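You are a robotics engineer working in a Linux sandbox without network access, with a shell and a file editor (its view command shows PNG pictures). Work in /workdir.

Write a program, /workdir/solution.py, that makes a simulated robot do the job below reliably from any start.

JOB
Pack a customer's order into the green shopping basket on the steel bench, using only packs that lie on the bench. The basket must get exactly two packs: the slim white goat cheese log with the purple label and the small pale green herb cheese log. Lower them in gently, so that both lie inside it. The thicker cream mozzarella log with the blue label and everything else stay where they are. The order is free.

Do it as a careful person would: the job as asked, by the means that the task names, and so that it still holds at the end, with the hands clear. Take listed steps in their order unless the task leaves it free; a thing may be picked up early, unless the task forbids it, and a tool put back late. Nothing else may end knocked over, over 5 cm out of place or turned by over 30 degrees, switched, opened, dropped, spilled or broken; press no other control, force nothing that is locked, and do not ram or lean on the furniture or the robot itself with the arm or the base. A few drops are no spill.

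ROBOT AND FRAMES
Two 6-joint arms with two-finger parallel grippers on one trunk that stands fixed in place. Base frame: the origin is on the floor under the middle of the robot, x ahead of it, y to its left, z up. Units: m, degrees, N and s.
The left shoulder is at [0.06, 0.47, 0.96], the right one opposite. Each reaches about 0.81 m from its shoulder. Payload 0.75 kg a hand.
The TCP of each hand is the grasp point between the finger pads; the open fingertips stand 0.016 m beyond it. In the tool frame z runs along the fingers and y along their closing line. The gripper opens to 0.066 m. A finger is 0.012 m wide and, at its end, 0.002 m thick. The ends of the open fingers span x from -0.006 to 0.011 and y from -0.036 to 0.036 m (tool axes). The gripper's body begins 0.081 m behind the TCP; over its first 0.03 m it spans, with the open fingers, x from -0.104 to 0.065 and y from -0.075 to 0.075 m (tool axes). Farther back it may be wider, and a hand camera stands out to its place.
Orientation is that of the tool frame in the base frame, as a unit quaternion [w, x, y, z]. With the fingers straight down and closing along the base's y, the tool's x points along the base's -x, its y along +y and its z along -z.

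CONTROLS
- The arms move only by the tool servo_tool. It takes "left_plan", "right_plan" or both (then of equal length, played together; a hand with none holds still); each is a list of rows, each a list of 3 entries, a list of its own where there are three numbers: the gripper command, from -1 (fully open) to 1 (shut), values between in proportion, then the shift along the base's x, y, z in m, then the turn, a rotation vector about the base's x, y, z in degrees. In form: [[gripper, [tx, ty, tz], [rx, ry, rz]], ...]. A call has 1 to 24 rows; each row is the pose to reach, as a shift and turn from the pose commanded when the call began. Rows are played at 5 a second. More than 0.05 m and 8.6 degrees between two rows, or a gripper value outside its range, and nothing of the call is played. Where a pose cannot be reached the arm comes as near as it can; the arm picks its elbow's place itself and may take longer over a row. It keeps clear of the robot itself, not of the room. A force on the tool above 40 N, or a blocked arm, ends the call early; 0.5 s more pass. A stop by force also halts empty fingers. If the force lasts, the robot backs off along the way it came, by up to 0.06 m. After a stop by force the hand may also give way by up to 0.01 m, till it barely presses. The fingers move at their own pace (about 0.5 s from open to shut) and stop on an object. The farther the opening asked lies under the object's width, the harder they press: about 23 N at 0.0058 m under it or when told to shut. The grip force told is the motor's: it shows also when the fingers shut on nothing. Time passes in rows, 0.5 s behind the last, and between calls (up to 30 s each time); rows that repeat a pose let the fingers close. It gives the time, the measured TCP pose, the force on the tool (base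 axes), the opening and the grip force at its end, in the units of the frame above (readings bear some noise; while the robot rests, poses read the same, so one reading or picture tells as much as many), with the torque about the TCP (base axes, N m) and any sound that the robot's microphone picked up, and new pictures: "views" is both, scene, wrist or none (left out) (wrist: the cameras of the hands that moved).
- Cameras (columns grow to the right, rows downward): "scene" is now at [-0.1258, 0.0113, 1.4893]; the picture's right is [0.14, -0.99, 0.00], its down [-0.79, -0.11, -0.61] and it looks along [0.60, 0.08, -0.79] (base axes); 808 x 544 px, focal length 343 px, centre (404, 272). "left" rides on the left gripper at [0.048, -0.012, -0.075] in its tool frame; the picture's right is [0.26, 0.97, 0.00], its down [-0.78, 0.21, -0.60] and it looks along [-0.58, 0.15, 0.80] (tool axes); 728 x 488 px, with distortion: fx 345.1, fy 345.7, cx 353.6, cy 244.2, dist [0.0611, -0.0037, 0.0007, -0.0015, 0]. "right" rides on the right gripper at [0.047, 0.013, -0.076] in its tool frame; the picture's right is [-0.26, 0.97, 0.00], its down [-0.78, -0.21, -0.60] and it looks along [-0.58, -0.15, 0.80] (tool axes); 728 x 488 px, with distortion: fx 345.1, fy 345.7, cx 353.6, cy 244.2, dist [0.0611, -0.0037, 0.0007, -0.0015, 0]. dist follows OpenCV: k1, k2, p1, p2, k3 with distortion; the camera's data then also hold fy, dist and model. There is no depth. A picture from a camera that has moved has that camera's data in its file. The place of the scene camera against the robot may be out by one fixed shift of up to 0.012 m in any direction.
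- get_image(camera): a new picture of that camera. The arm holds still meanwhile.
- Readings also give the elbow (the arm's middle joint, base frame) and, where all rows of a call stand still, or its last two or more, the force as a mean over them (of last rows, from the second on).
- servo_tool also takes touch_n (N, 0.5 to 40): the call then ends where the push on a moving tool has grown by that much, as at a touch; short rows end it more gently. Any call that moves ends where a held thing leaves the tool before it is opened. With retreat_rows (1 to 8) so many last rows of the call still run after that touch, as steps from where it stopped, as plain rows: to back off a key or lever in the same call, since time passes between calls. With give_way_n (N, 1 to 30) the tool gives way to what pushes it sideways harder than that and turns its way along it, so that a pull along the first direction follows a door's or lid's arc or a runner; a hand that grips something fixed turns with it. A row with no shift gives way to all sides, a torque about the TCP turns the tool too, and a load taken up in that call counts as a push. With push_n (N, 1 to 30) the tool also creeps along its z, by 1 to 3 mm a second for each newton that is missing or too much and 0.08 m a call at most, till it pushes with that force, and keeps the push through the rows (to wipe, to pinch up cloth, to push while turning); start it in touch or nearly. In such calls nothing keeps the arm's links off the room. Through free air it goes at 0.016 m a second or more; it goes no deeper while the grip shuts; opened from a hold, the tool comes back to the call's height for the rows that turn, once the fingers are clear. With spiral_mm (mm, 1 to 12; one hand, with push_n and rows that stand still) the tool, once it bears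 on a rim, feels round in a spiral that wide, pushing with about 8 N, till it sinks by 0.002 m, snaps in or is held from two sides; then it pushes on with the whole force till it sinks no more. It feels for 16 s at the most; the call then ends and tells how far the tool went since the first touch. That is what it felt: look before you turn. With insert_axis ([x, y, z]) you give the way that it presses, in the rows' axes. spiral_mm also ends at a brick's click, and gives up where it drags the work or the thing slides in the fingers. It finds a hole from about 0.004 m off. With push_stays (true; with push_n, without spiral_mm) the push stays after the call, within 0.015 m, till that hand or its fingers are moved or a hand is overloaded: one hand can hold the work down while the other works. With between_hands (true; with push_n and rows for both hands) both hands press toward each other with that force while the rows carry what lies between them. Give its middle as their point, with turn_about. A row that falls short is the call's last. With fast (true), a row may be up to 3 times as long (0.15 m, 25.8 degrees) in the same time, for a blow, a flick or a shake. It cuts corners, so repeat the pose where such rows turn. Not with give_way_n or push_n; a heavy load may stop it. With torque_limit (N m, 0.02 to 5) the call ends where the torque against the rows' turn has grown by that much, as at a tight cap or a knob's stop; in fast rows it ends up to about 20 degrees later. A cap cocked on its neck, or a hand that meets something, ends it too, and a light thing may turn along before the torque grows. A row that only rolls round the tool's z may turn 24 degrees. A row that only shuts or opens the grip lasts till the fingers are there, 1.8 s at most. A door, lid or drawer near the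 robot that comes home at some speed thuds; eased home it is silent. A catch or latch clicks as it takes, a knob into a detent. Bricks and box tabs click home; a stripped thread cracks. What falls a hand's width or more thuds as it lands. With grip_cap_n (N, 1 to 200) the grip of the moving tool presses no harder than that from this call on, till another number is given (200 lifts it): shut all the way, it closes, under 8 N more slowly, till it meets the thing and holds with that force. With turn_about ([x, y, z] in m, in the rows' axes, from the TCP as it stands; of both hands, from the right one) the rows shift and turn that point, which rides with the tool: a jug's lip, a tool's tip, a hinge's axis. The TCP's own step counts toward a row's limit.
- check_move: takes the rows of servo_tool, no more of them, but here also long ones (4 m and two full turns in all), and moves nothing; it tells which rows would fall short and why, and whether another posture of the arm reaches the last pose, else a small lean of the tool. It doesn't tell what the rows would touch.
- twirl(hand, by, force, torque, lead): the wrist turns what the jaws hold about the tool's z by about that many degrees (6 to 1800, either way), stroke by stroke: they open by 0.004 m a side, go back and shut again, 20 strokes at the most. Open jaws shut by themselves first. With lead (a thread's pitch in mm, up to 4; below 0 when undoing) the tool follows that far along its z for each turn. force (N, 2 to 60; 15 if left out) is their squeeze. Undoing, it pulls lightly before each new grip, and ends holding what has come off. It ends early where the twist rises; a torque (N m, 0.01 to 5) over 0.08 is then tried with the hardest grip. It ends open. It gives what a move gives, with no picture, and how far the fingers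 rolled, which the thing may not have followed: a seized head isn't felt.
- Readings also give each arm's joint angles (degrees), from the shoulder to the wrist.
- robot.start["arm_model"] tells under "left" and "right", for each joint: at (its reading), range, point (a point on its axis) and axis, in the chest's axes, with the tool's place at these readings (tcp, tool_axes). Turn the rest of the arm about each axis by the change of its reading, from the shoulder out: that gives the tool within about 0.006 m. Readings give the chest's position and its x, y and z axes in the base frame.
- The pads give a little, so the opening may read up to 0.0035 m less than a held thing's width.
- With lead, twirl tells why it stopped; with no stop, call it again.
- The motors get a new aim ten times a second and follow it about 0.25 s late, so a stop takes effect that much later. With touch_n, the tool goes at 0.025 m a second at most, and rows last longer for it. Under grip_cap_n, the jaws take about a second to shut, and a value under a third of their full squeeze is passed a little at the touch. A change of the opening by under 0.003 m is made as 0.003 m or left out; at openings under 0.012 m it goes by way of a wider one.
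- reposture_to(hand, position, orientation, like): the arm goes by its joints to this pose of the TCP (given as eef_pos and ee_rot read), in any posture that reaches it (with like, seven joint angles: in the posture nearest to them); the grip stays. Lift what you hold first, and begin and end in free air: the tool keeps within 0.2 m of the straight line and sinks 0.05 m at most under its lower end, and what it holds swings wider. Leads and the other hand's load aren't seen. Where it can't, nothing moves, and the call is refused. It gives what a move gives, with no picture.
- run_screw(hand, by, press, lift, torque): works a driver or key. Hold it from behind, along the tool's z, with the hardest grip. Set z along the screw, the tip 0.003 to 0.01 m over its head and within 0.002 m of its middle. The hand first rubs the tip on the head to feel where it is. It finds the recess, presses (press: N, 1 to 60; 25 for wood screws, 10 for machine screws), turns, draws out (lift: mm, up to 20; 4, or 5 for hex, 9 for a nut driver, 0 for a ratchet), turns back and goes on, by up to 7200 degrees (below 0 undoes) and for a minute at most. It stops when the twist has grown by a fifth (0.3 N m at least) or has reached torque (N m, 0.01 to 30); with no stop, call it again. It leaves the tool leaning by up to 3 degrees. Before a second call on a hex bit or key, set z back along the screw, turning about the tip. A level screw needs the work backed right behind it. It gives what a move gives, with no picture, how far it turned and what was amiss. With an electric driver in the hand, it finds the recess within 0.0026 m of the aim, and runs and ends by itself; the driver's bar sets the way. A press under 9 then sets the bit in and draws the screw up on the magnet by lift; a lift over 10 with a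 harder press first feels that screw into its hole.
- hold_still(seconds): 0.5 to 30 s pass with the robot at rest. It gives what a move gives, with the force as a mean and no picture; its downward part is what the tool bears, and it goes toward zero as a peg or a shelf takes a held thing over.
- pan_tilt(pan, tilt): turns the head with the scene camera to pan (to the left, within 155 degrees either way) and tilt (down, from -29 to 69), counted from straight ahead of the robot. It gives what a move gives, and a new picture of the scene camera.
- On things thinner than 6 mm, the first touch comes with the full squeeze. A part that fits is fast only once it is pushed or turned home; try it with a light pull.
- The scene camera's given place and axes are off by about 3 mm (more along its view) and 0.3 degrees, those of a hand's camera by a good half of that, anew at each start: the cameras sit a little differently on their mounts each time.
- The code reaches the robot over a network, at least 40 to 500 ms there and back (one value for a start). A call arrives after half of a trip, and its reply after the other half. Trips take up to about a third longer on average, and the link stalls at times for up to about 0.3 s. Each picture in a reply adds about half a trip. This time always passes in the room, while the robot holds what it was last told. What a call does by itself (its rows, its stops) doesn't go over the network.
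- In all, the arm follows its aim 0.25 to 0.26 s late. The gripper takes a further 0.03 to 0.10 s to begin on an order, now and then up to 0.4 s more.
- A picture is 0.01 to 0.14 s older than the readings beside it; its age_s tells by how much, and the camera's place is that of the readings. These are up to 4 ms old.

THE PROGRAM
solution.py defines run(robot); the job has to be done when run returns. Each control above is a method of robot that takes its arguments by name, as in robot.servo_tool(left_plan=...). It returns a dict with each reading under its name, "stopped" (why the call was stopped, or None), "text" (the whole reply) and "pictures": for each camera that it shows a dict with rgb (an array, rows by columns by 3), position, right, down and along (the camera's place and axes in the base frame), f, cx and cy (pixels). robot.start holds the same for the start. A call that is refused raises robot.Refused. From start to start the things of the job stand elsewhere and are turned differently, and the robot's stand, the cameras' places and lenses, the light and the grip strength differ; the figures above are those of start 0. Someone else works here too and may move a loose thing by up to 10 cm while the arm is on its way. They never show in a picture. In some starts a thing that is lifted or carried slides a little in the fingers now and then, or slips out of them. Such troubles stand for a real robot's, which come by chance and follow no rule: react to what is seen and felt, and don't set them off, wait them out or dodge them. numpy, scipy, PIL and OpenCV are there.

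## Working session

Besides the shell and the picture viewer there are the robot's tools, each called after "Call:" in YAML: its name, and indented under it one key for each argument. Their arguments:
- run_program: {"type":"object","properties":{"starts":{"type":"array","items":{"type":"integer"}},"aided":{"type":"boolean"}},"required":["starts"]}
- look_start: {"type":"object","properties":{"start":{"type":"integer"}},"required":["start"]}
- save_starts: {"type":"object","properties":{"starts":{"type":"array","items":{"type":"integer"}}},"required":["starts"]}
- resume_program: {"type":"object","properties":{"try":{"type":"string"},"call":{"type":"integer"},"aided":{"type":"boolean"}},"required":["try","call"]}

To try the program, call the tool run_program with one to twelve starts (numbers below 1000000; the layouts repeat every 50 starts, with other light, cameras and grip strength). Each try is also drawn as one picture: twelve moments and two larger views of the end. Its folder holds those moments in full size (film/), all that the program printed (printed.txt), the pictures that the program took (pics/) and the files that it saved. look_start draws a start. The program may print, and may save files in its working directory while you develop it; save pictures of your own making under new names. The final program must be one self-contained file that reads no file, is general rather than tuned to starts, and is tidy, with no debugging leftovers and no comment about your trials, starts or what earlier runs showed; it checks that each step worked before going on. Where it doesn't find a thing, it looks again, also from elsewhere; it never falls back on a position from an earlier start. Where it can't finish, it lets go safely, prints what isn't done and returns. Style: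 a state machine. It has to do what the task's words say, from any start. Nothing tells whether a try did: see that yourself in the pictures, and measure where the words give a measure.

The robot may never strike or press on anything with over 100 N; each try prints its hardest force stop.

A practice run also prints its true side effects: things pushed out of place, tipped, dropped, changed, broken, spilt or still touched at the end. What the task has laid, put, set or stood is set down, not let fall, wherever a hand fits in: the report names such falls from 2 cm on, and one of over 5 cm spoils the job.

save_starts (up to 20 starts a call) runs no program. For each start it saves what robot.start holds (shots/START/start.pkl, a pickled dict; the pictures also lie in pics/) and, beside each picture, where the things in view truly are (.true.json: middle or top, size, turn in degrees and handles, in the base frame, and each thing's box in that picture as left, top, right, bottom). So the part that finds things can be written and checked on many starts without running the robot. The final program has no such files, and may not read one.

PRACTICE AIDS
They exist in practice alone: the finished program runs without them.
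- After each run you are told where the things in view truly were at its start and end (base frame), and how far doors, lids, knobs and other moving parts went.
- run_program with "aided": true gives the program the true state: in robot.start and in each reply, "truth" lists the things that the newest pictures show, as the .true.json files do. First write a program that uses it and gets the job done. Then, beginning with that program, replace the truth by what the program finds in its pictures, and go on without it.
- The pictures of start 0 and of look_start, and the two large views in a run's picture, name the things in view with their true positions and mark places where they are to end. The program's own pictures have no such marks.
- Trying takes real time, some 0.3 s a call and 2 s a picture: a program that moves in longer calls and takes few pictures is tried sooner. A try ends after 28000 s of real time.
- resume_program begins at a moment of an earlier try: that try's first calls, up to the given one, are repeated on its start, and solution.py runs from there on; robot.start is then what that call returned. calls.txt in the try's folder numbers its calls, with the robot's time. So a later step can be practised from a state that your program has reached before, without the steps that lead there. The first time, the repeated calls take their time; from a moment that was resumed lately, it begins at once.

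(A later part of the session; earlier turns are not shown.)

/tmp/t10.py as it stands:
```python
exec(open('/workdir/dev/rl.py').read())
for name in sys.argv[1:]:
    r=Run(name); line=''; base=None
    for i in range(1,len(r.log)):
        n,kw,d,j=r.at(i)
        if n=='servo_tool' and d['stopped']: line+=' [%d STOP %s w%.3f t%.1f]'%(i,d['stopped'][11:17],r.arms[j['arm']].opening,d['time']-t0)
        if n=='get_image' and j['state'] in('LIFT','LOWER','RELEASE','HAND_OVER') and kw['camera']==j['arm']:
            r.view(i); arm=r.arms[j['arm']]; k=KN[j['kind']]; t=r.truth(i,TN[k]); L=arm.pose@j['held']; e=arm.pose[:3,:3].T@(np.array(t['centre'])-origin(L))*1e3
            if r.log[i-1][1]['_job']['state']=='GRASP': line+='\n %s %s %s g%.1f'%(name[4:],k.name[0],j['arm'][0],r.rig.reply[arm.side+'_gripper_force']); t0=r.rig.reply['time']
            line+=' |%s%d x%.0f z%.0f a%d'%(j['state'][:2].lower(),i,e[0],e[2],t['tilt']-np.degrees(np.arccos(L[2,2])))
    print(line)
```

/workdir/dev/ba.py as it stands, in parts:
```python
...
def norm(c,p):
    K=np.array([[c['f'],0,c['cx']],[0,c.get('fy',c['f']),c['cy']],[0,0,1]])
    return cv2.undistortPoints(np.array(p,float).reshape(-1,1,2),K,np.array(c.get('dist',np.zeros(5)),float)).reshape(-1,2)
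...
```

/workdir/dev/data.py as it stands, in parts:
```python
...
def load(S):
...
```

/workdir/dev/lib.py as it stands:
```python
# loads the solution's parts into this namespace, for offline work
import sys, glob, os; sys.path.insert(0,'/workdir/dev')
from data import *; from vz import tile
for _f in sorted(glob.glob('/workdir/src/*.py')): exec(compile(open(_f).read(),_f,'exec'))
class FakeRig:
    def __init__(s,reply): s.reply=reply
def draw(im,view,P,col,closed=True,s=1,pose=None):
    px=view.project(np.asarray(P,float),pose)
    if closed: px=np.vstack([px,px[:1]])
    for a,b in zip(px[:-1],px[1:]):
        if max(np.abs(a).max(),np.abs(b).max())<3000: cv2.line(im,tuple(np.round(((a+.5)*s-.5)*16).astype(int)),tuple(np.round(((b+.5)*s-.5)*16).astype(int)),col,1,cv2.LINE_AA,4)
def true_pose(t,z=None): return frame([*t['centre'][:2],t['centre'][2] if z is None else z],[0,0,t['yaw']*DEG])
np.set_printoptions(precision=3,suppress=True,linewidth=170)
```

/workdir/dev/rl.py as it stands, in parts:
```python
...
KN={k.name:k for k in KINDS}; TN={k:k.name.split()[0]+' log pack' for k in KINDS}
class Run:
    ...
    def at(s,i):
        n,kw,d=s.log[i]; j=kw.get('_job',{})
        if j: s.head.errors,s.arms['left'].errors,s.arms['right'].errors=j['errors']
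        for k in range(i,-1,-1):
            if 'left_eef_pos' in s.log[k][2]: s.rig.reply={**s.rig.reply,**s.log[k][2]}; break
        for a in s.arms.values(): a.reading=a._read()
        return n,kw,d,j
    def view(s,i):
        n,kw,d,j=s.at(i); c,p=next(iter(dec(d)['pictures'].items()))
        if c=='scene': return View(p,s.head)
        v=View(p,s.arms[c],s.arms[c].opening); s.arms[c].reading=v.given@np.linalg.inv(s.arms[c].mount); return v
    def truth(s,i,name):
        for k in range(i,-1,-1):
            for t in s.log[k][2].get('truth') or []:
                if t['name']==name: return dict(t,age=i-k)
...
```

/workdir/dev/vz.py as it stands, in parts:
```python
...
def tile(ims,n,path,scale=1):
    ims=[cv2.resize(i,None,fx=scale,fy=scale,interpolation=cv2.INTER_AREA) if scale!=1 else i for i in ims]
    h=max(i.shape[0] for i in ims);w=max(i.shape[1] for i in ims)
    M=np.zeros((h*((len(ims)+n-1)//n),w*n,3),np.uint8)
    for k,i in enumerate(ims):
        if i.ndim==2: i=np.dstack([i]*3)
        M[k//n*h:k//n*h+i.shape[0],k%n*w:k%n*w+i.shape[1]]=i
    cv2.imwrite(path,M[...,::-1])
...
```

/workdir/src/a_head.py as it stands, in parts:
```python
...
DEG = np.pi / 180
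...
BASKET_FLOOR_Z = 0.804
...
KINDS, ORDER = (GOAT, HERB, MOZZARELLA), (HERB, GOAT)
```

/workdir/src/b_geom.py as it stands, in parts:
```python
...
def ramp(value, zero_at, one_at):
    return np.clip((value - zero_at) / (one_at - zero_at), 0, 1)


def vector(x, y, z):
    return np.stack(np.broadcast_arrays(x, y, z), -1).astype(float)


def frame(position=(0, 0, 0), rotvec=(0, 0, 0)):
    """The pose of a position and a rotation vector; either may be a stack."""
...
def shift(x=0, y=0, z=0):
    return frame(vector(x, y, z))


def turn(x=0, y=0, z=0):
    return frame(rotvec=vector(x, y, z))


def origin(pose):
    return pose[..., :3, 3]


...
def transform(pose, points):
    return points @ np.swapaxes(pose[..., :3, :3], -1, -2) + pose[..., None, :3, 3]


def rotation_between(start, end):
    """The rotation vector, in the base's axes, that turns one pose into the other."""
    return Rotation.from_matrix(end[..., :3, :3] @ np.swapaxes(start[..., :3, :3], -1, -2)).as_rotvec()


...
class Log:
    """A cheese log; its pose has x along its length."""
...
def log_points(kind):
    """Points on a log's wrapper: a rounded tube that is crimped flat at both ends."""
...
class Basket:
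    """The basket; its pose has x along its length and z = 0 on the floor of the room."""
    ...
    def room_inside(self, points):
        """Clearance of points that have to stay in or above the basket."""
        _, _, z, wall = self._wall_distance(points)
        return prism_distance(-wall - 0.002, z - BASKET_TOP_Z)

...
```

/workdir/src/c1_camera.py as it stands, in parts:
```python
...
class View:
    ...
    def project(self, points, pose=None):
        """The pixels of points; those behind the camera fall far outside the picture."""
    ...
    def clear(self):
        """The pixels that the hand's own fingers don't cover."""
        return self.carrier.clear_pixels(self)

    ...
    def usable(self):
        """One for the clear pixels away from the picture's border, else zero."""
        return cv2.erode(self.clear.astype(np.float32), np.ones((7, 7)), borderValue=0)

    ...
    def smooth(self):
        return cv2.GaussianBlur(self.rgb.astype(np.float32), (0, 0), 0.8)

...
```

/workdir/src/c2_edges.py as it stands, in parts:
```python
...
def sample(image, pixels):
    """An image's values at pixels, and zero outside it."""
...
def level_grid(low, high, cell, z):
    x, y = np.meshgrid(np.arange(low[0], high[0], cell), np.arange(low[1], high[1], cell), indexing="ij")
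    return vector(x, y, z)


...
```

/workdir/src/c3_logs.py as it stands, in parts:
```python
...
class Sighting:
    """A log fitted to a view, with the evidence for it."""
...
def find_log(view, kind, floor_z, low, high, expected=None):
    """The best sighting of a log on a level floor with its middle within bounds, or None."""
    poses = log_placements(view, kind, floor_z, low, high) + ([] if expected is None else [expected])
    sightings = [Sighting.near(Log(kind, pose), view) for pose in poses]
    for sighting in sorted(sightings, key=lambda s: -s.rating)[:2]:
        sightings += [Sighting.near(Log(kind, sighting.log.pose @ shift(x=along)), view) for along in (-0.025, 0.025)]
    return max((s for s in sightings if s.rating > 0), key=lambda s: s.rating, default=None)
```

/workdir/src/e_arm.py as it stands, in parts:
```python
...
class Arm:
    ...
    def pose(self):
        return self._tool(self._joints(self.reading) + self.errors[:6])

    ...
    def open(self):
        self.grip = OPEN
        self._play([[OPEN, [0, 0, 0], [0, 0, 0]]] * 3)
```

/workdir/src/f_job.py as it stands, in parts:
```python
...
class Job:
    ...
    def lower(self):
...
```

View /workdir/runs/013_start5/film.png

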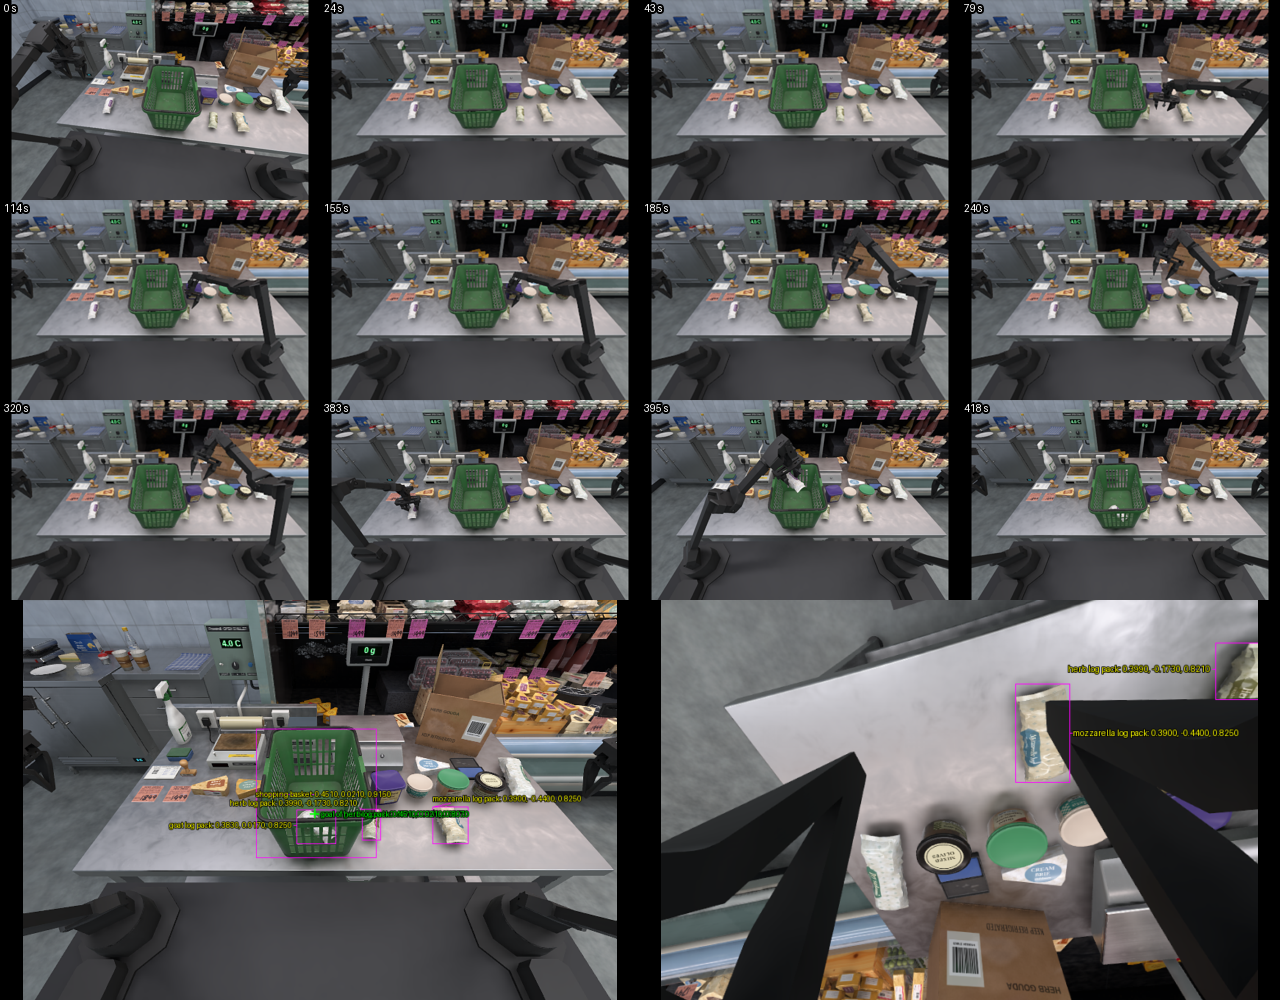

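```bash
cd /workdir && ls shots | tr '\n' ' '; cat > /tmp/t21.py <<'E'
import json,glob,numpy as np,collections
rows=[]
for s in range(20):
    T={}
    for f in glob.glob(f'/workdir/shots/{s}/pics/*.true.json'):
        d=json.load(open(f)); d=d if isinstance(d,list) else d.get('things',d)
        for t in d:
            T[(t['name'],tuple(t.get('centre',t.get('top',[0]))))]=t
    b=[t for t in T.values() if t['name']=='shopping basket'][0]
    line='%2d b(%.2f %.2f %3d)'%(s,*b['centre'][:2],b['yaw'])
    a=np.radians(b['yaw'])
    for t in T.values():
        if 'log pack' in t['name']:
            d=np.subtract(t['centre'],b['centre'])
            line+=' %s(%.2f %.2f dy%.2f %3d)'%(t['name'][0],*t['centre'][:2],-np.sin(a)*d[0]+np.cos(a)*d[1],t['yaw'])
    near=[(t['centre'][0]-max(t['size'][:2])/2,t['centre'][2]+t['size'][2]/2,t['name'][:14],t['centre'][1]) for t in T.values() if t.get('size') and 'log pack' not in t['name'] and 'basket' not in t['name'] and t['centre'][2]>.79 and t['centre'][0]-max(t['size'][:2])/2<.66 and t['centre'][0]>0]
    near.sort()
    line+=' | '+' '.join('%s %.2f z%.2f'%(n[:8],x,z) for x,z,n,y in near[:1])+' | top '+' '.join('%s x%.2f y%.2f z%.2f'%(n,x,y,z) for x,z,n,y in sorted(near,key=lambda r:-r[1])[:1])
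    print(line)
E
python3 /tmp/t21.py
```

```text
0 1 10 11 12 13 14 15 16 17 18 19 2 3 4 5 6 7 8 9  0 b(0.53 -0.03 -179) g(0.38 0.35 dy-0.38 -73) h(0.44 -0.39 dy0.35 -34) m(0.49 -0.49 dy0.46   0) |  | top 
 1 b(0.42 -0.02 -90) g(0.38 0.31 dy-0.04  63) h(0.34 -0.39 dy-0.08 -159) m(0.39 -0.49 dy-0.03   0) | spare pr 0.52 z0.80 | top tub lid x0.52 y-0.30 z0.89
 2 b(0.42 0.03 -90) g(0.35 0.40 dy-0.07 129) h(0.41 -0.29 dy-0.01  85) m(0.39 -0.44 dy-0.03   0) | fresh cu 0.51 z0.84 | top tub lid x0.52 y-0.25 z0.89
 3 b(0.42 -0.07 -90) g(0.30 0.28 dy-0.12 103) h(0.44 -0.40 dy0.02 -79) m(0.39 -0.54 dy-0.03   0) | spare pr 0.52 z0.80 | top tub lid x0.52 y-0.35 z0.89
 4 b(0.47 -0.02 -90) g(0.41 0.36 dy-0.05 143) h(0.47 -0.30 dy0.00 -25) m(0.44 -0.49 dy-0.03   0) | tub lid 0.57 z0.86 | top tub lid x0.57 y-0.43 z0.86
 5 b(0.45 0.02   2) g(0.41 0.47 dy0.45  10) h(0.38 -0.27 dy-0.29 -11) m(0.39 -0.44 dy-0.46   0) | fresh cu 0.51 z0.84 | top tub lid x0.52 y-0.25 z0.89
 6 b(0.43 -0.03   0) g(0.43 0.33 dy0.36 -148) h(0.49 -0.26 dy-0.23  34) m(0.44 -0.44 dy-0.41   0) | tub lid 0.57 z0.86 | top tub lid x0.57 y-0.51 z0.86
 7 b(0.42 -0.02 -90) g(0.34 0.29 dy-0.08  24) h(0.40 -0.32 dy-0.02 179) m(0.39 -0.49 dy-0.03   0) | fresh cu 0.51 z0.84 | top tub lid x0.52 y-0.30 z0.89
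 8 b(0.42 -0.02 -90) g(0.36 0.36 dy-0.06 -57) h(0.42 -0.39 dy-0.00   7) m(0.39 -0.49 dy-0.03   0) | fresh cu 0.51 z0.84 | top tub lid x0.52 y-0.30 z0.89
 9 b(0.47 -0.07 -90) g(0.40 0.23 dy-0.07 -165) h(0.46 -0.40 dy-0.01  50) |  | top 
10 b(0.47 -0.02 -90) g(0.50 0.33 dy0.03 -88) h(0.38 -0.36 dy-0.09 -82) m(0.44 -0.49 dy-0.03   0) | tub lid 0.57 z0.86 | top tub lid x0.57 y-0.56 z0.86
11 b(0.45 -0.11   3) g(0.36 0.27 dy0.38  58) h(0.42 -0.41 dy-0.30   5) m(0.39 -0.54 dy-0.43   0) | spare pr 0.52 z0.80 | top tub lid x0.52 y-0.35 z0.89
12 b(0.47 -0.02 -90) g(0.42 0.30 dy-0.05  43) h(0.49 -0.36 dy0.02  81) m(0.44 -0.49 dy-0.03   0) | tub lid 0.57 z0.86 | top tub lid x0.57 y-0.43 z0.86
13 b(0.42 0.03 -90) g(0.38 0.32 dy-0.04  23) h(0.33 -0.29 dy-0.09  28) m(0.39 -0.44 dy-0.03   0) | fresh cu 0.51 z0.84 | top tub lid x0.52 y-0.25 z0.89
14 b(0.47 -0.07 -90) g(0.44 0.23 dy-0.03 -10) h(0.32 -0.37 dy-0.15 104) |  | top 
15 b(0.44 -0.04   3) g(0.40 0.35 dy0.39  57) h(0.44 -0.31 dy-0.27  31) m(0.39 -0.49 dy-0.45   0) | spare pr 0.52 z0.80 | top tub lid x0.52 y-0.30 z0.89
16 b(0.47 -0.02 -90) g(0.41 0.39 dy-0.06  40) h(0.40 -0.33 dy-0.07 -83) m(0.44 -0.49 dy-0.03   0) | tub lid 0.57 z0.86 | top tub lid x0.57 y-0.43 z0.86
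17 b(0.42 -0.02 -90) g(0.37 0.43 dy-0.05  67) h(0.44 -0.32 dy0.02 -41) m(0.39 -0.49 dy-0.03   0) | fresh cu 0.51 z0.84 | top tub lid x0.52 y-0.30 z0.89
18 b(0.41 -0.05 176) g(0.43 0.31 dy-0.36  44) h(0.29 -0.32 dy0.28  24) m(0.39 -0.49 dy0.44   0) | spare pr 0.52 z0.80 | top tub lid x0.52 y-0.30 z0.89
19 b(0.42 -0.01 -177) g(0.38 0.47 dy-0.48 -177) h(0.30 -0.28 dy0.26   7) m(0.39 -0.44 dy0.43   0) | fresh cu 0.51 z0.84 | top tub lid x0.52 y-0.25 z0.89
```

```bash
cd /workdir && python3 /tmp/t10.py 013_start0 013_start2 013_start3 013_start5 013_start6 013_start7 013_start8 013_start9 013_start10 013_start11 011_start9 011_start11 012_start9 012_start11; ls runs | grep -v '^00[1-8]' | tr '\n' ' '
```

```text
 start0 h r g4.7 |li57 x3 z-2 a0 |li60 x2 z-2 a0 |li63 x4 z-2 a0 |lo66 x3 z-2 a0 |lo69 x3 z-2 a0 |re75 x3 z-2 a0
 start0 g l g11.2 |li95 x1 z-1 a0 |li98 x1 z-2 a0 |li101 x2 z-1 a0 |ha106 x4 z-0 a0 |ha121 x-6 z4 a1 |lo125 x-4 z5 a0 |lo128 x-3 z6 a0 |re134 x-3 z6 a-1

 start2 h r g5.1 |li57 x-8 z-2 a0 |li60 x-3 z54 a0 [62 STOP row 1  w0.000 t8.1]
 start2 h r g6.4 |li95 x-9 z-5 a0 |li98 x-9 z-4 a-1 |li101 x-8 z-5 a1 |lo104 x-0 z-3 a-1 |lo107 x0 z-2 a-1 |re113 x1 z-2 a-1
 start2 g l g10.2 |li133 x-9 z-0 a0 |li136 x-9 z-1 a0 |li139 x-8 z-1 a0 |lo142 x-2 z2 a0 |lo145 x-6 z-1 a0 |re151 x-6 z-0 a0

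 start3 h r g6.7 |li57 x8 z-1 a0 |li60 x8 z-2 a0 |li63 x8 z-2 a0 |lo67 x-3 z-2 a0 |lo70 x-2 z-2 a0 |re76 x-2 z-2 a0
 start3 g l g9.9 |li96 x3 z-1 a0 |li99 x4 z-2 a0 |li102 x4 z-1 a0 |ha107 x1 z-3 a0 |ha122 x3 z10 a-2 |lo125 x7 z3 a-7 |lo128 x7 z2 a-7 |re134 x7 z0 a2

 start5 g l g10.2 |li177 x-3 z-2 a0 |li180 x-3 z-2 a0 |li183 x-1 z-2 a0 |lo186 x-1 z-2 a0 |lo189 x-1 z-2 a1 |re195 x-1 z-2 a0

 start6 h r g4.5 |li57 x11 z-5 a0 |li60 x15 z12 a-1 |li63 x14 z12 a1 |lo66 x2 z18 a-1 |lo69 x1 z18 a0 |re75 x-0 z8 a-11
 start6 g l g11.4 |li95 x-0 z-1 a0 [97 STOP row 10 w0.027 t4.0]
 start6 g l g10.6 |li118 x1 z-1 a0 |li121 x1 z-1 a0 |li124 x2 z-1 a0 |lo127 x-3 z10 a-1 |lo130 x-4 z9 a-1 |re136 x-4 z9 a0

 start7 h r g5.2 |li57 x1 z-1 a0 |li60 x1 z-1 a0 |li63 x1 z-0 a0 |lo66 x1 z-1 a0 |lo69 x0 z-0 a0 |re75 x1 z-2 a0
 start7 g l g9.7 |li96 x-2 z-1 a0 |li99 x-2 z-0 a0 |li102 x-1 z-1 a0 |lo105 x-1 z-1 a0 |lo108 x-1 z-1 a0 |re114 x-1 z-1 a0

 start8 h r g5.3 |li57 x10 z-2 a0 |li60 x10 z18 a0 |li63 x9 z23 a0 |lo66 x-3 z21 a0 |lo69 x-5 z20 a0 [71 STOP row 4  w0.022 t21.6]
 start8 g l g9.9 |li152 x0 z-3 a0 [154 STOP row 10 w0.039 t3.5]

 start9 h r g4.5 |li57 x-1 z-1 a0 |li60 x-1 z-0 a0 |li63 x0 z4 a2 |lo66 x7 z4 a1 |lo69 x7 z3 a-1 |re75 x6 z2 a-4
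 start9 g l g9.7 |li95 x7 z-1 a0 |li98 x6 z-1 a0 |li101 x7 z-0 a0 |ha106 x0 z-2 a5 |ha121 x-10 z7 a5 |lo124 x-6 z3 a1 |lo127 x-6 z6 a-13 |re133 x-5 z-1 a2

 start10 h r g4.4 |li57 x2 z-1 a0 |li60 x2 z-0 a0 |li63 x4 z1 a0 |lo67 x-2 z2 a0 |lo70 x1 z-1 a0 |re76 x2 z-2 a-3
 start10 g l g9.8 |li106 x-6 z-1 a0 |li109 x-6 z-1 a0 |li112 x-6 z0 a0 |lo115 x-6 z3 a0 |lo118 x-9 z1 a0 |re124 x-10 z0 a0

 start11 h r g4.9 |li57 x2 z-1 a0 |li60 x2 z-1 a0 |li63 x2 z1 a0 |lo66 x2 z8 a0 |lo69 x1 z8 a0 |re75 x0 z5 a0
 start11 g l g9.9 |li95 x3 z-1 a0 |li98 x2 z-1 a0 |li101 x3 z-1 a0 |ha107 x0 z-1 a0 |ha122 x-3 z2 a-2 |lo125 x-4 z1 a0 |lo128 x-5 z3 a0 |re134 x-5 z3 a1
 [64 STOP row 4  w0.066 t-36.1]
 start9 h r g3.7 |li67 x-1 z1 a0 |li70 x-1 z1 a0 |li73 x-3 z4 a2 |lo76 x-2 z4 a2 |lo79 x-1 z4 a3 |re85 x0 z3 a-4 [100 STOP row 3  w0.066 t55.1]
 start9 g l g4.2 |li103 x3 z0 a0 |li106 x6 z16 a43 |li109 x9 z18 a48 |ha114 x-12 z15 a24 [121 STOP row 2  w0.050 t26.7] [122 STOP row 5  w0.050 t28.3]

 start11 h r g5.1 |li66 x-3 z-1 a0 |li69 x-3 z-1 a0 |li72 x-2 z11 a4 |lo75 x-2 z18 a5 |lo78 x-1 z18 a6 |re84 x-3 z1 a-1
 start11 g l g6.0 |li101 x0 z0 a0 |li104 x-1 z4 a13 |li107 x-0 z4 a13 |ha112 x1 z7 a-11 [119 STOP row 3  w0.050 t27.7] [120 STOP row 4  w0.050 t29.2]

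 start9 h r g17.0 |li54 x-3 z-1 a0 |li57 x-3 z0 a0 [59 STOP row 8  w0.000 t6.3]
 start9 g l g20.5 |li137 x4 z-0 a0 |li140 x4 z-1 a0 |li143 x5 z2 a4 |ha148 x-10 z1 a7 |ha163 x2 z6 a5
 [62 STOP row 3  w0.066 t-176.5] [63 STOP row 6  w0.066 t-174.7] [77 STOP row 4  w0.066 t-137.7] [78 STOP row 6  w0.066 t-136.0] [92 STOP row 4  w0.066 t-98.4] [93 STOP row 5  w0.066 t-96.7] [108 STOP row 4  w0.066 t-58.7] [109 STOP row 6  w0.066 t-56.8] [123 STOP row 4  w0.066 t-19.8] [124 STOP row 5  w0.066 t-18.1] [138 STOP row 3  w0.066 t18.2] [139 STOP row 4  w0.066 t19.8] [153 STOP row 4  w0.066 t55.1] [154 STOP row 5  w0.066 t56.8]
 start11 g l g20.0 |li169 x0 z0 a0 |li172 x-0 z19 a0 |li175 x2 z20 a3 |ha180 x1 z23 a-6 |ha195 x1 z-22 a-6 |lo198 x-3 z-25 a-13 |lo201 x-5 z-28 a-15 |re207 x-5 z-28 a-15
009_start1 010_start1 010_start4 011_start11 011_start9 012_start11 012_start9 013_start0 013_start10 013_start11 013_start2 013_start3 013_start5 013_start6 013_start7 013_start8 013_start9 
```

```bash
cd /workdir && cat > /tmp/t22.py <<'E'
exec(open('/workdir/dev/rl.py').read())
ims=[]
for name,idx in (('013_start8',(57,63,69)),('013_start6',(118,127,136)),('013_start9',(106,121,127))):
    r=Run(name)
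    for i in idx:
        v=r.view(i); j=r.log[i][1]['_job']; arm=r.arms[j['arm']]; im=v.rgb.copy()
        L=Log(KN[j['kind']],arm.pose@j['held']); P=transform(L.pose,log_points(L.kind)); px=v.project(P)
        h=cv2.convexHull(px.astype(np.float32),returnPoints=False).ravel(); draw(im,v,P[h],(255,0,0))
        cs,_=cv2.findContours(v.clear.astype(np.uint8),cv2.RETR_LIST,cv2.CHAIN_APPROX_SIMPLE); cv2.drawContours(im,cs,-1,(0,255,255),1)
        ims.append(im)
tile(ims,3,'/tmp/a.png',.75)
E
python3 /tmp/t22.py
```

```text
(no output)
```

View /tmp/a.png

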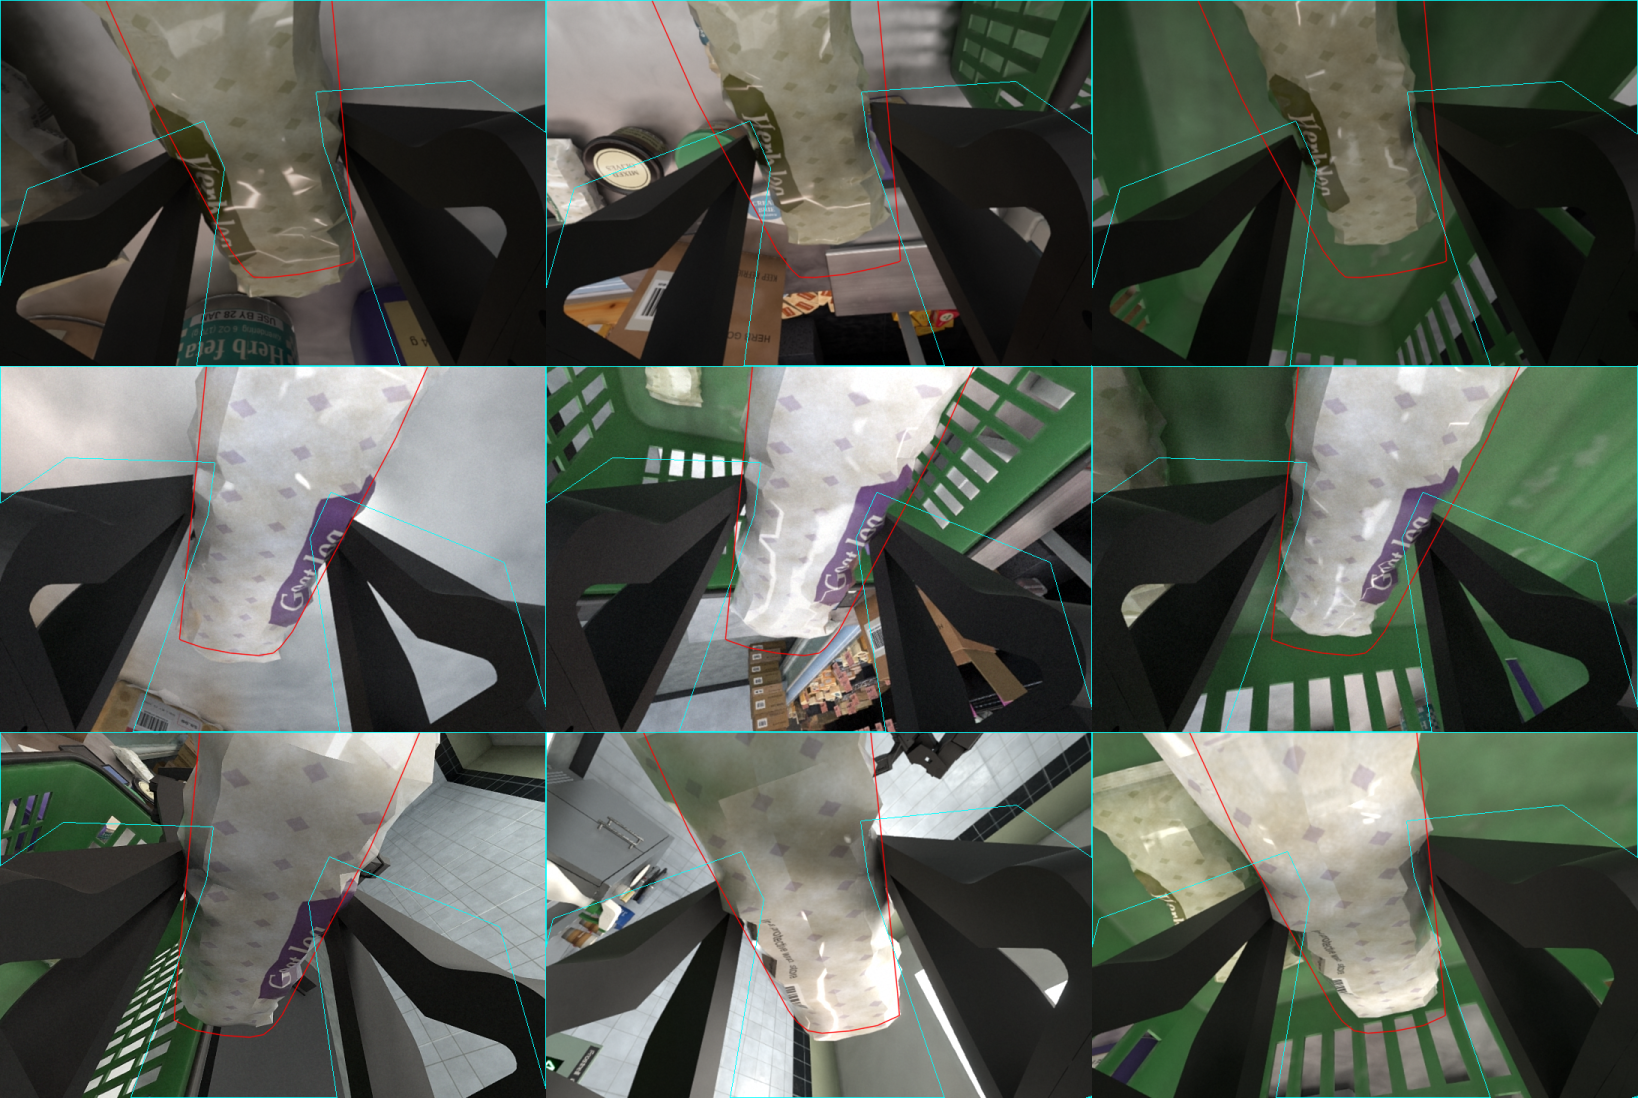

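```bash
cd /workdir && cat > /tmp/t23.py <<'E'
exec(open('/workdir/dev/rl.py').read())
import time
def print_map(view,a=2.5,b=9):
    tones=np.log(view.rgb.astype(np.float32)+8).mean(-1)
    sharp=cv2.GaussianBlur(tones,(0,0),a)
    soft=cv2.medianBlur(np.uint8(np.clip(sharp*90-250,0,255)),41).astype(np.float32); soft=cv2.GaussianBlur((soft+250)/90,(0,0),4)
    return cv2.GaussianBlur(np.float32(ramp(soft-sharp,0.0,0.1)),(0,0),1.5)
def print_map2(view):
    tones=np.log(view.smooth.mean(-1)+8)
    return np.float32(ramp(cv2.GaussianBlur(tones,(0,0),10)-cv2.GaussianBlur(tones,(0,0),3),0,0.06))
def print_map3(view):
    t=view.tints
    d=cv2.GaussianBlur(t,(0,0),3)-cv2.GaussianBlur(t,(0,0),10)
    return np.float32(np.tanh(d/0.015))
def squared(p):
    return frame(origin(p)*(1,0,1),(0,np.arctan(-p[2,0]/p[0,0]),0))
def face(kind):
    x,y,_=level_grid((-kind.length/2,-.02),(kind.length/2,.021),.0025,0).reshape(-1,3).T
    swell=np.interp(kind.length/2-np.abs(x),(0,.016,.034),(.05,.65,1))
    return vector(x,y,-kind.height/2*swell*(1-np.abs(2*y/kind.width)**2.86)**.35)
class Hold:
    def __init__(s,kind,pose,view,fn):
        s.kind=kind; s.first=s.pose=squared(pose); P=face(kind); px=view.project(transform(s.pose,P),view.carrier.mount); s.fn=fn
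        ok=sample(view.usable,px)>.99; s.points=P[ok]; s.ref=sample(np.atleast_3d(fn(view)),px[ok]).reshape(ok.sum(),-1); s.ref=s.ref-s.ref.mean(0)
    def update(s,view):
        m=s.fn(view)*(view.usable if s.ref.shape[1]==1 else view.usable[...,None]); pose=s.pose
        for step,rng in ((.002,np.mgrid[-4:5,-12:14,-6:7]),(.0007,np.mgrid[-3:4,-3:4,-3:4])):
            x,z,a=rng.reshape(3,-1)*step
            poses=shift(x,0,z)@turn(y=a*25)@pose
            v=sample(m,view.project(transform(poses,s.points),view.carrier.mount)).reshape(len(poses),len(s.points),-1); v=v-v.mean(1,keepdims=True)
            sc=(v*s.ref).sum((1,2))/np.sqrt((v*v).sum((1,2))*(s.ref**2).sum()+1e-9)
            k=(sc-20*(x*x+a*a)-10*z*z).argmax(); pose=poses[k]
        if sc[k]>.25: s.pose=pose
        return sc[k],pose
if __name__=='__main__':
  ims=[]
  for name in sys.argv[1:]:
    r=Run(name); H=None
    for i in range(1,len(r.log)):
        n,kw,d,j=r.at(i)
        if n=='get_image' and j['state'] in('LIFT','LOWER','RELEASE','HAND_OVER') and kw['camera']==j['arm']:
            v=r.view(i); arm=r.arms[j['arm']]; k=KN[j['kind']]; t=r.truth(i,TN[k]); L=arm.pose@j['held']; e=arm.pose[:3,:3].T@(np.array(t['centre'])-origin(L))*1e3
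            if r.log[i-1][1]['_job']['state']=='GRASP' or side!=j['arm']:
                H=[Hold(k,j['held'],v,f) for f in (print_map,print_map2,print_map3)]; e0=e; side=j['arm']; print(name,k.name[0],side,len(H[0].points)); continue
            line='   %s%3d true x%3.0f z%3.0f a%3d w%.3f'%(j['state'][:2].lower(),i,e[0]-e0[0],e[2]-e0[2],t['tilt']-np.degrees(np.arccos(L[2,2])),arm.opening)
            for h in H:
                sc,p=h.update(v); dd=(origin(p)-origin(h.first))*1e3
                line+=' | %.2f x%3.0f z%3.0f a%3.0f'%(sc,dd[0],dd[2],rotation_between(h.first,p)[1]/DEG)
            print(line)
E
time python3 /tmp/t23.py 013_start6 013_start8 013_start9 013_start11 011_start11 012_start11 011_start9
```

```text
013_start6 h right 709
   li 60 true x  4 z 17 a -1 w0.048 | 0.84 x  4 z 17 a  1 | 0.81 x  3 z 17 a  0 | 0.73 x  3 z 18 a  1
   li 63 true x  4 z 17 a  1 w0.048 | 0.80 x  3 z 17 a -0 | 0.68 x  3 z 17 a  0 | 0.61 x  3 z 17 a  1
   lo 66 true x -9 z 23 a -1 w0.048 | 0.66 x  3 z 23 a -1 | 0.50 x  3 z 23 a  0 | 0.25 x  3 z 23 a  1
   lo 69 true x-10 z 23 a  0 w0.048 | 0.75 x  3 z 23 a -0 | 0.52 x  4 z 22 a  1 | 0.34 x  5 z 22 a  2
   re 75 true x-11 z 13 a-11 w0.050 | 0.46 x  8 z  5 a  1 | 0.36 x  5 z  6 a -8 | 0.30 x  8 z  6 a -1
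013_start6 g left 787
013_start6 g left 787
   li121 true x -0 z -0 a  0 w0.050 | 0.94 x  0 z  0 a  0 | 0.90 x  0 z  0 a  0 | 0.94 x  0 z  0 a  0
   li124 true x  1 z -0 a  0 w0.050 | 0.86 x  0 z  0 a  0 | 0.83 x  0 z  0 a  0 | 0.90 x  0 z  0 a  0
   lo127 true x -4 z 11 a -1 w0.050 | 0.73 x  1 z  9 a  3 | 0.68 x  1 z  9 a  5 | 0.70 x  1 z  9 a  3
   lo130 true x -5 z 10 a -1 w0.050 | 0.73 x  1 z  9 a  4 | 0.65 x  1 z  9 a  4 | 0.65 x  1 z  9 a  4
   re136 true x -5 z 10 a  0 w0.050 | 0.82 x  1 z  9 a  5 | 0.72 x  2 z  9 a  6 | 0.58 x  1 z  9 a  5
013_start8 h right 696
   li 60 true x -0 z 20 a  0 w0.047 | 0.73 x  1 z 21 a  3 | 0.68 x  1 z 21 a  2 | 0.67 x  1 z 21 a  1
   li 63 true x -2 z 25 a  0 w0.047 | 0.71 x  2 z 26 a  3 | 0.67 x  2 z 27 a  3 | 0.63 x  2 z 26 a  3
   lo 66 true x-13 z 23 a  0 w0.047 | 0.65 x  1 z 27 a  3 | 0.55 x  2 z 27 a  3 | 0.40 x  2 z 27 a  3
   lo 69 true x-15 z 23 a  0 w0.047 | 0.65 x  1 z 27 a  3 | 0.59 x  2 z 27 a  3 | 0.40 x  2 z 27 a  3
013_start8 g left 783
013_start9 h right 696
   li 60 true x  0 z  0 a  0 w0.048 | 0.92 x -0 z -0 a -1 | 0.89 x -0 z -0 a -1 | 0.66 x -1 z -0 a -2
   li 63 true x  1 z  5 a  2 w0.048 | 0.83 x  0 z  5 a -2 | 0.79 x  0 z  5 a -2 | 0.58 x -1 z  5 a -4
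   lo 66 true x  8 z  5 a  1 w0.048 | 0.77 x  1 z  5 a -1 | 0.74 x  0 z  5 a -2 | 0.46 x  0 z  5 a -1
   lo 69 true x  7 z  4 a -1 w0.048 | 0.76 x  1 z  5 a -1 | 0.67 x -0 z  5 a -3 | 0.29 x  4 z  2 a  5
   re 75 true x  7 z  3 a -4 w0.048 | 0.72 x  1 z  4 a -4 | 0.66 x  1 z  3 a -4 | 0.38 x  4 z  3 a  2
013_start9 g left 860
   li 98 true x -0 z -0 a  0 w0.050 | 0.97 x  0 z  0 a  0 | 0.92 x  0 z  0 a  0 | 0.92 x  0 z  0 a  0
   li101 true x  1 z  1 a  0 w0.050 | 0.88 x -1 z  2 a  2 | 0.83 x -1 z  2 a  2 | 0.81 x -1 z  2 a  2
   ha106 true x -6 z -1 a  5 w0.050 | 0.69 x -1 z  3 a  7 | 0.65 x -2 z  4 a  5 | 0.70 x -2 z  4 a  5
013_start9 g right 838
   lo124 true x  4 z -4 a  1 w0.050 | 0.61 x -0 z -0 a -1 | 0.53 x -1 z  1 a -1 | 0.21 x -1 z -0 a -2
   lo127 true x  3 z -1 a-13 w0.050 | 0.45 x  0 z  2 a  9 | 0.42 x  1 z  1 a 10 | 0.31 x -2 z  4 a  9
   re133 true x  5 z -8 a  2 w0.050 | 0.47 x  2 z -4 a-10 | 0.45 x  3 z -4 a -9 | 0.35 x  5 z -6 a -6
013_start11 h right 708
   li 60 true x  1 z -0 a  0 w0.048 | 0.90 x  0 z  0 a  0 | 0.85 x  0 z  0 a  0 | 0.79 x  0 z  0 a  0
   li 63 true x  0 z  2 a  0 w0.048 | 0.84 x  1 z  2 a  1 | 0.74 x  0 z  3 a  0 | 0.65 x  1 z  2 a  1
   lo 66 true x -0 z  9 a  0 w0.048 | 0.73 x -0 z  8 a  1 | 0.55 x  0 z  8 a  1 | 0.35 x  1 z  8 a  4
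   lo 69 true x -1 z  9 a  0 w0.048 | 0.76 x  0 z  9 a  2 | 0.66 x  0 z  8 a  2 | 0.40 x  1 z  8 a  3
   re 75 true x -2 z  6 a  0 w0.048 | 0.76 x  0 z  5 a  0 | 0.67 x  0 z  5 a -0 | 0.38 x  1 z  3 a  2
013_start11 g left 854
   li 98 true x -1 z  0 a  0 w0.050 | 0.88 x  0 z  0 a  0 | 0.87 x  0 z  0 a  0 | 0.93 x  0 z  0 a  0
   li101 true x -0 z -0 a  0 w0.050 | 0.70 x  0 z  0 a  0 | 0.65 x  0 z  0 a  0 | 0.72 x  0 z  0 a  1
   ha107 true x -3 z  1 a  0 w0.050 | 0.46 x  0 z  1 a  1 | 0.37 x -1 z  1 a  0 | 0.75 x  0 z -0 a -0
013_start11 g right 859
   lo125 true x -0 z -1 a  0 w0.050 | 0.61 x  0 z  0 a  0 | 0.62 x  0 z  0 a  0 | 0.29 x  1 z -0 a  2
   lo128 true x -2 z  2 a  0 w0.050 | 0.61 x -0 z  2 a  5 | 0.60 x -0 z  2 a  4 | 0.70 x -2 z  4 a  4
   re134 true x -1 z  1 a  1 w0.050 | 0.57 x  1 z -0 a  0 | 0.59 x  1 z  0 a -2 | 0.69 x -1 z  2 a -1
011_start11 h right 710
   li 69 true x  0 z -0 a  0 w0.048 | 0.92 x  0 z  0 a  0 | 0.92 x  0 z  0 a  0 | 0.85 x -0 z -0 a -1
   li 72 true x  1 z 12 a  4 w0.048 | 0.77 x  0 z 13 a  8 | 0.68 x  0 z 13 a  7 | 0.60 x -2 z 15 a  5
   lo 75 true x  1 z 19 a  5 w0.048 | 0.63 x -1 z 20 a  9 | 0.51 x -1 z 20 a  8 | 0.38 x -2 z 21 a  8
   lo 78 true x  2 z 19 a  6 w0.048 | 0.64 x  0 z 19 a 11 | 0.53 x -2 z 21 a  7 | 0.36 x -1 z 20 a  9
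   re 84 true x -0 z  2 a -1 w0.048 | 0.57 x -2 z  2 a  1 | 0.52 x -2 z  3 a  0 | 0.38 x -4 z  4 a -0
011_start11 g left 855
   li104 true x -1 z  4 a 13 w0.050 | 0.71 x -2 z  5 a 14 | 0.58 x -1 z  3 a 14 | 0.61 x -3 z  5 a 14
   li107 true x -1 z  4 a 13 w0.050 | 0.49 x -2 z  5 a 14 | 0.39 x -2 z  4 a 14 | 0.45 x -3 z  5 a 14
   ha112 true x  1 z  7 a-11 w0.050 | 0.45 x  1 z  6 a 14 | 0.41 x  1 z  6 a 14 | 0.47 x  1 z  6 a 13
012_start11 g left 854
   li172 true x -0 z 18 a  0 w0.050 | 0.84 x  0 z 18 a  0 | 0.77 x -0 z 18 a -1 | 0.87 x  0 z 18 a  0
   li175 true x  2 z 19 a  3 w0.050 | 0.60 x  1 z 19 a  5 | 0.54 x  1 z 19 a  5 | 0.60 x  1 z 19 a  4
   ha180 true x  1 z 23 a -6 w0.050 | 0.44 x  2 z 21 a  8 | 0.35 x  4 z 20 a  9 | 0.64 x  2 z 21 a  8
012_start11 g right 823
   lo198 true x -5 z -3 a-13 w0.044 | 0.46 x -8 z  6 a -1 | 0.43 x  4 z -6 a-10 | 0.20 x  1 z 21 a -3
   lo201 true x -6 z -6 a-15 w0.043 | 0.49 x-19 z  2 a -3 | 0.39 x  4 z  4 a  5 | 0.28 x  2 z 12 a 10
   re207 true x -6 z -5 a-15 w0.043 | 0.49 x-27 z  7 a -5 | 0.41 x  2 z  6 a  4 | 0.28 x -4 z 17 a  8
011_start9 h right 680
   li 70 true x  0 z  0 a  0 w0.048 | 0.87 x  0 z  0 a  0 | 0.82 x  0 z  0 a  0 | 0.87 x  0 z  0 a  0
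   li 73 true x -2 z  4 a  2 w0.048 | 0.61 x -1 z  3 a  3 | 0.54 x -1 z  3 a  3 | 0.60 x -1 z  3 a  2
   lo 76 true x -1 z  3 a  2 w0.048 | 0.59 x -1 z  3 a  3 | 0.53 x -1 z  3 a  3 | 0.32 x -1 z  3 a  3
   lo 79 true x  0 z  3 a  3 w0.048 | 0.58 x -1 z  3 a  3 | 0.50 x -1 z  3 a  3 | 0.29 x -1 z  3 a  3
   re 85 true x  1 z  2 a -4 w0.048 | 0.53 x -1 z  2 a -5 | 0.45 x -1 z  2 a -8 | 0.31 x  0 z  3 a -3
011_start9 g left 861
   li106 true x  3 z 15 a 43 w0.050 | 0.28 x  9 z 23 a  9 | 0.24 x  1 z 30 a 12 | 0.15 x  5 z 27 a  7
   li109 true x  6 z 18 a 48 w0.050 | 0.23 x  7 z 22 a 22 | 0.20 x  1 z 31 a 15 | 0.15 x  4 z -8 a 14
   ha114 true x-15 z 14 a 24 w0.050 | 0.33 x  6 z  6 a 23 | 0.29 x  2 z  7 a  6 | 0.17 x  6 z 14 a 11
real	0m57.765s
user	0m47.618s
sys	0m9.579s
```

```bash
cd /workdir && cat > /tmp/t24.py <<'E'
exec(open('/workdir/dev/rl.py').read())
ims=[]
for name in sys.argv[1:]:
    r=Run(name)
    for i in range(1,len(r.log)):
        n,kw,d,j=r.at(i)
        if n=='get_image' and j['state']=='INSPECT':
            v=r.view(i); im=v.rgb.copy(); B=Basket(j['basket'])
            for k in ORDER:
                t=r.truth(i,TN[k])
                if t is None or B.room_inside(np.array([t['centre']]))[0]<0: continue
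                c=origin(B.pose)[:2]
                s=Sighting.near(Log(k,true_pose(t,.825)),v); f=find_log(v,k,BASKET_FLOOR_Z,c-.15,c+.15)
                print(name[4:],i,k.name[0],'age',t['age'],'tilt',t['tilt'],'o%.2f p%.2f own%.3f for%.3f r%.2f'%(s.outline,s.pale,s.own,s.foreign,s.rating),'found',None if not f else '%.0fmm r%.2f'%(np.linalg.norm(origin(f.log.pose)[:2]-t['centre'][:2])*1e3,f.rating))
                P=transform(s.log.pose,log_points(k)); h=cv2.convexHull(v.project(P).astype(np.float32),returnPoints=False).ravel(); draw(im,v,P[h],(255,0,0))
            ims.append(im[:340,120:620])
tile(ims,4,'/tmp/a.png',.8)
E
time python3 /tmp/t24.py 013_start0 013_start2 013_start3 013_start5 013_start6 013_start7 013_start9 013_start10 013_start11
```

```text
start0 80 h age 0 tilt 0 o0.45 p0.68 own0.006 for0.000 r0.04 found 5mm r0.08
start2 118 h age 0 tilt 0 o0.44 p0.89 own0.045 for0.000 r0.11 found 5mm r0.17
start2 156 h age 0 tilt 0 o0.42 p0.81 own0.149 for0.000 r0.09 found 6mm r0.10
start2 156 g age 0 tilt 0 o0.55 p0.89 own0.068 for0.000 r0.22 found 7mm r0.21
start3 81 h age 0 tilt 0 o0.56 p0.94 own0.040 for0.000 r0.23 found 7mm r0.23
start3 139 h age 0 tilt 0 o0.43 p0.92 own0.063 for0.000 r0.10 found 8mm r0.10
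start3 139 g age 0 tilt 180 o0.62 p0.99 own0.000 for0.000 r0.21 found 8mm r0.21
start5 200 g age 0 tilt 0 o0.54 p0.47 own0.107 for0.000 r-0.46 found None
start6 80 h age 0 tilt 0 o0.46 p0.88 own0.069 for0.000 r0.13 found 8mm r0.16
start6 141 h age 0 tilt 0 o0.32 p0.87 own0.000 for0.000 r-0.09 found None
start6 141 g age 0 tilt 0 o0.39 p0.94 own0.033 for0.000 r0.06 found 4mm r0.06
start7 81 h age 0 tilt 0 o0.58 p0.95 own0.032 for0.000 r0.25 found 1mm r0.25
start7 119 h age 0 tilt 0 o0.44 p0.84 own0.114 for0.000 r0.11 found 3mm r0.09
start7 119 g age 0 tilt 0 o0.50 p0.85 own0.099 for0.000 r0.17 found 1mm r0.17
start9 80 h age 0 tilt 0 o0.49 p0.91 own0.049 for0.000 r0.16 found 7mm r0.17
start9 138 h age 0 tilt 0 o0.45 p0.93 own0.020 for0.000 r0.12 found 6mm r0.17
start9 138 g age 0 tilt 180 o0.50 p0.92 own0.000 for0.000 r0.09 found 5mm r0.10
start10 81 h age 0 tilt 0 o0.39 p0.92 own0.053 for0.000 r0.06 found 1mm r0.06
start10 129 h age 0 tilt 0 o0.44 p0.80 own0.114 for0.000 r0.11 found None
start10 129 g age 0 tilt 0 o0.50 p0.87 own0.083 for0.000 r0.17 found 5mm r0.17
start11 80 h age 0 tilt 0 o0.55 p0.91 own0.073 for0.000 r0.22 found 1mm r0.22
start11 139 h age 0 tilt 0 o0.41 p0.95 own0.025 for0.000 r0.08 found 2mm r0.09
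start11 139 g age 0 tilt 180 o0.56 p0.99 own0.000 for0.000 r0.15 found 2mm r0.15
real	0m13.806s
user	0m13.208s
sys	0m0.429s
```

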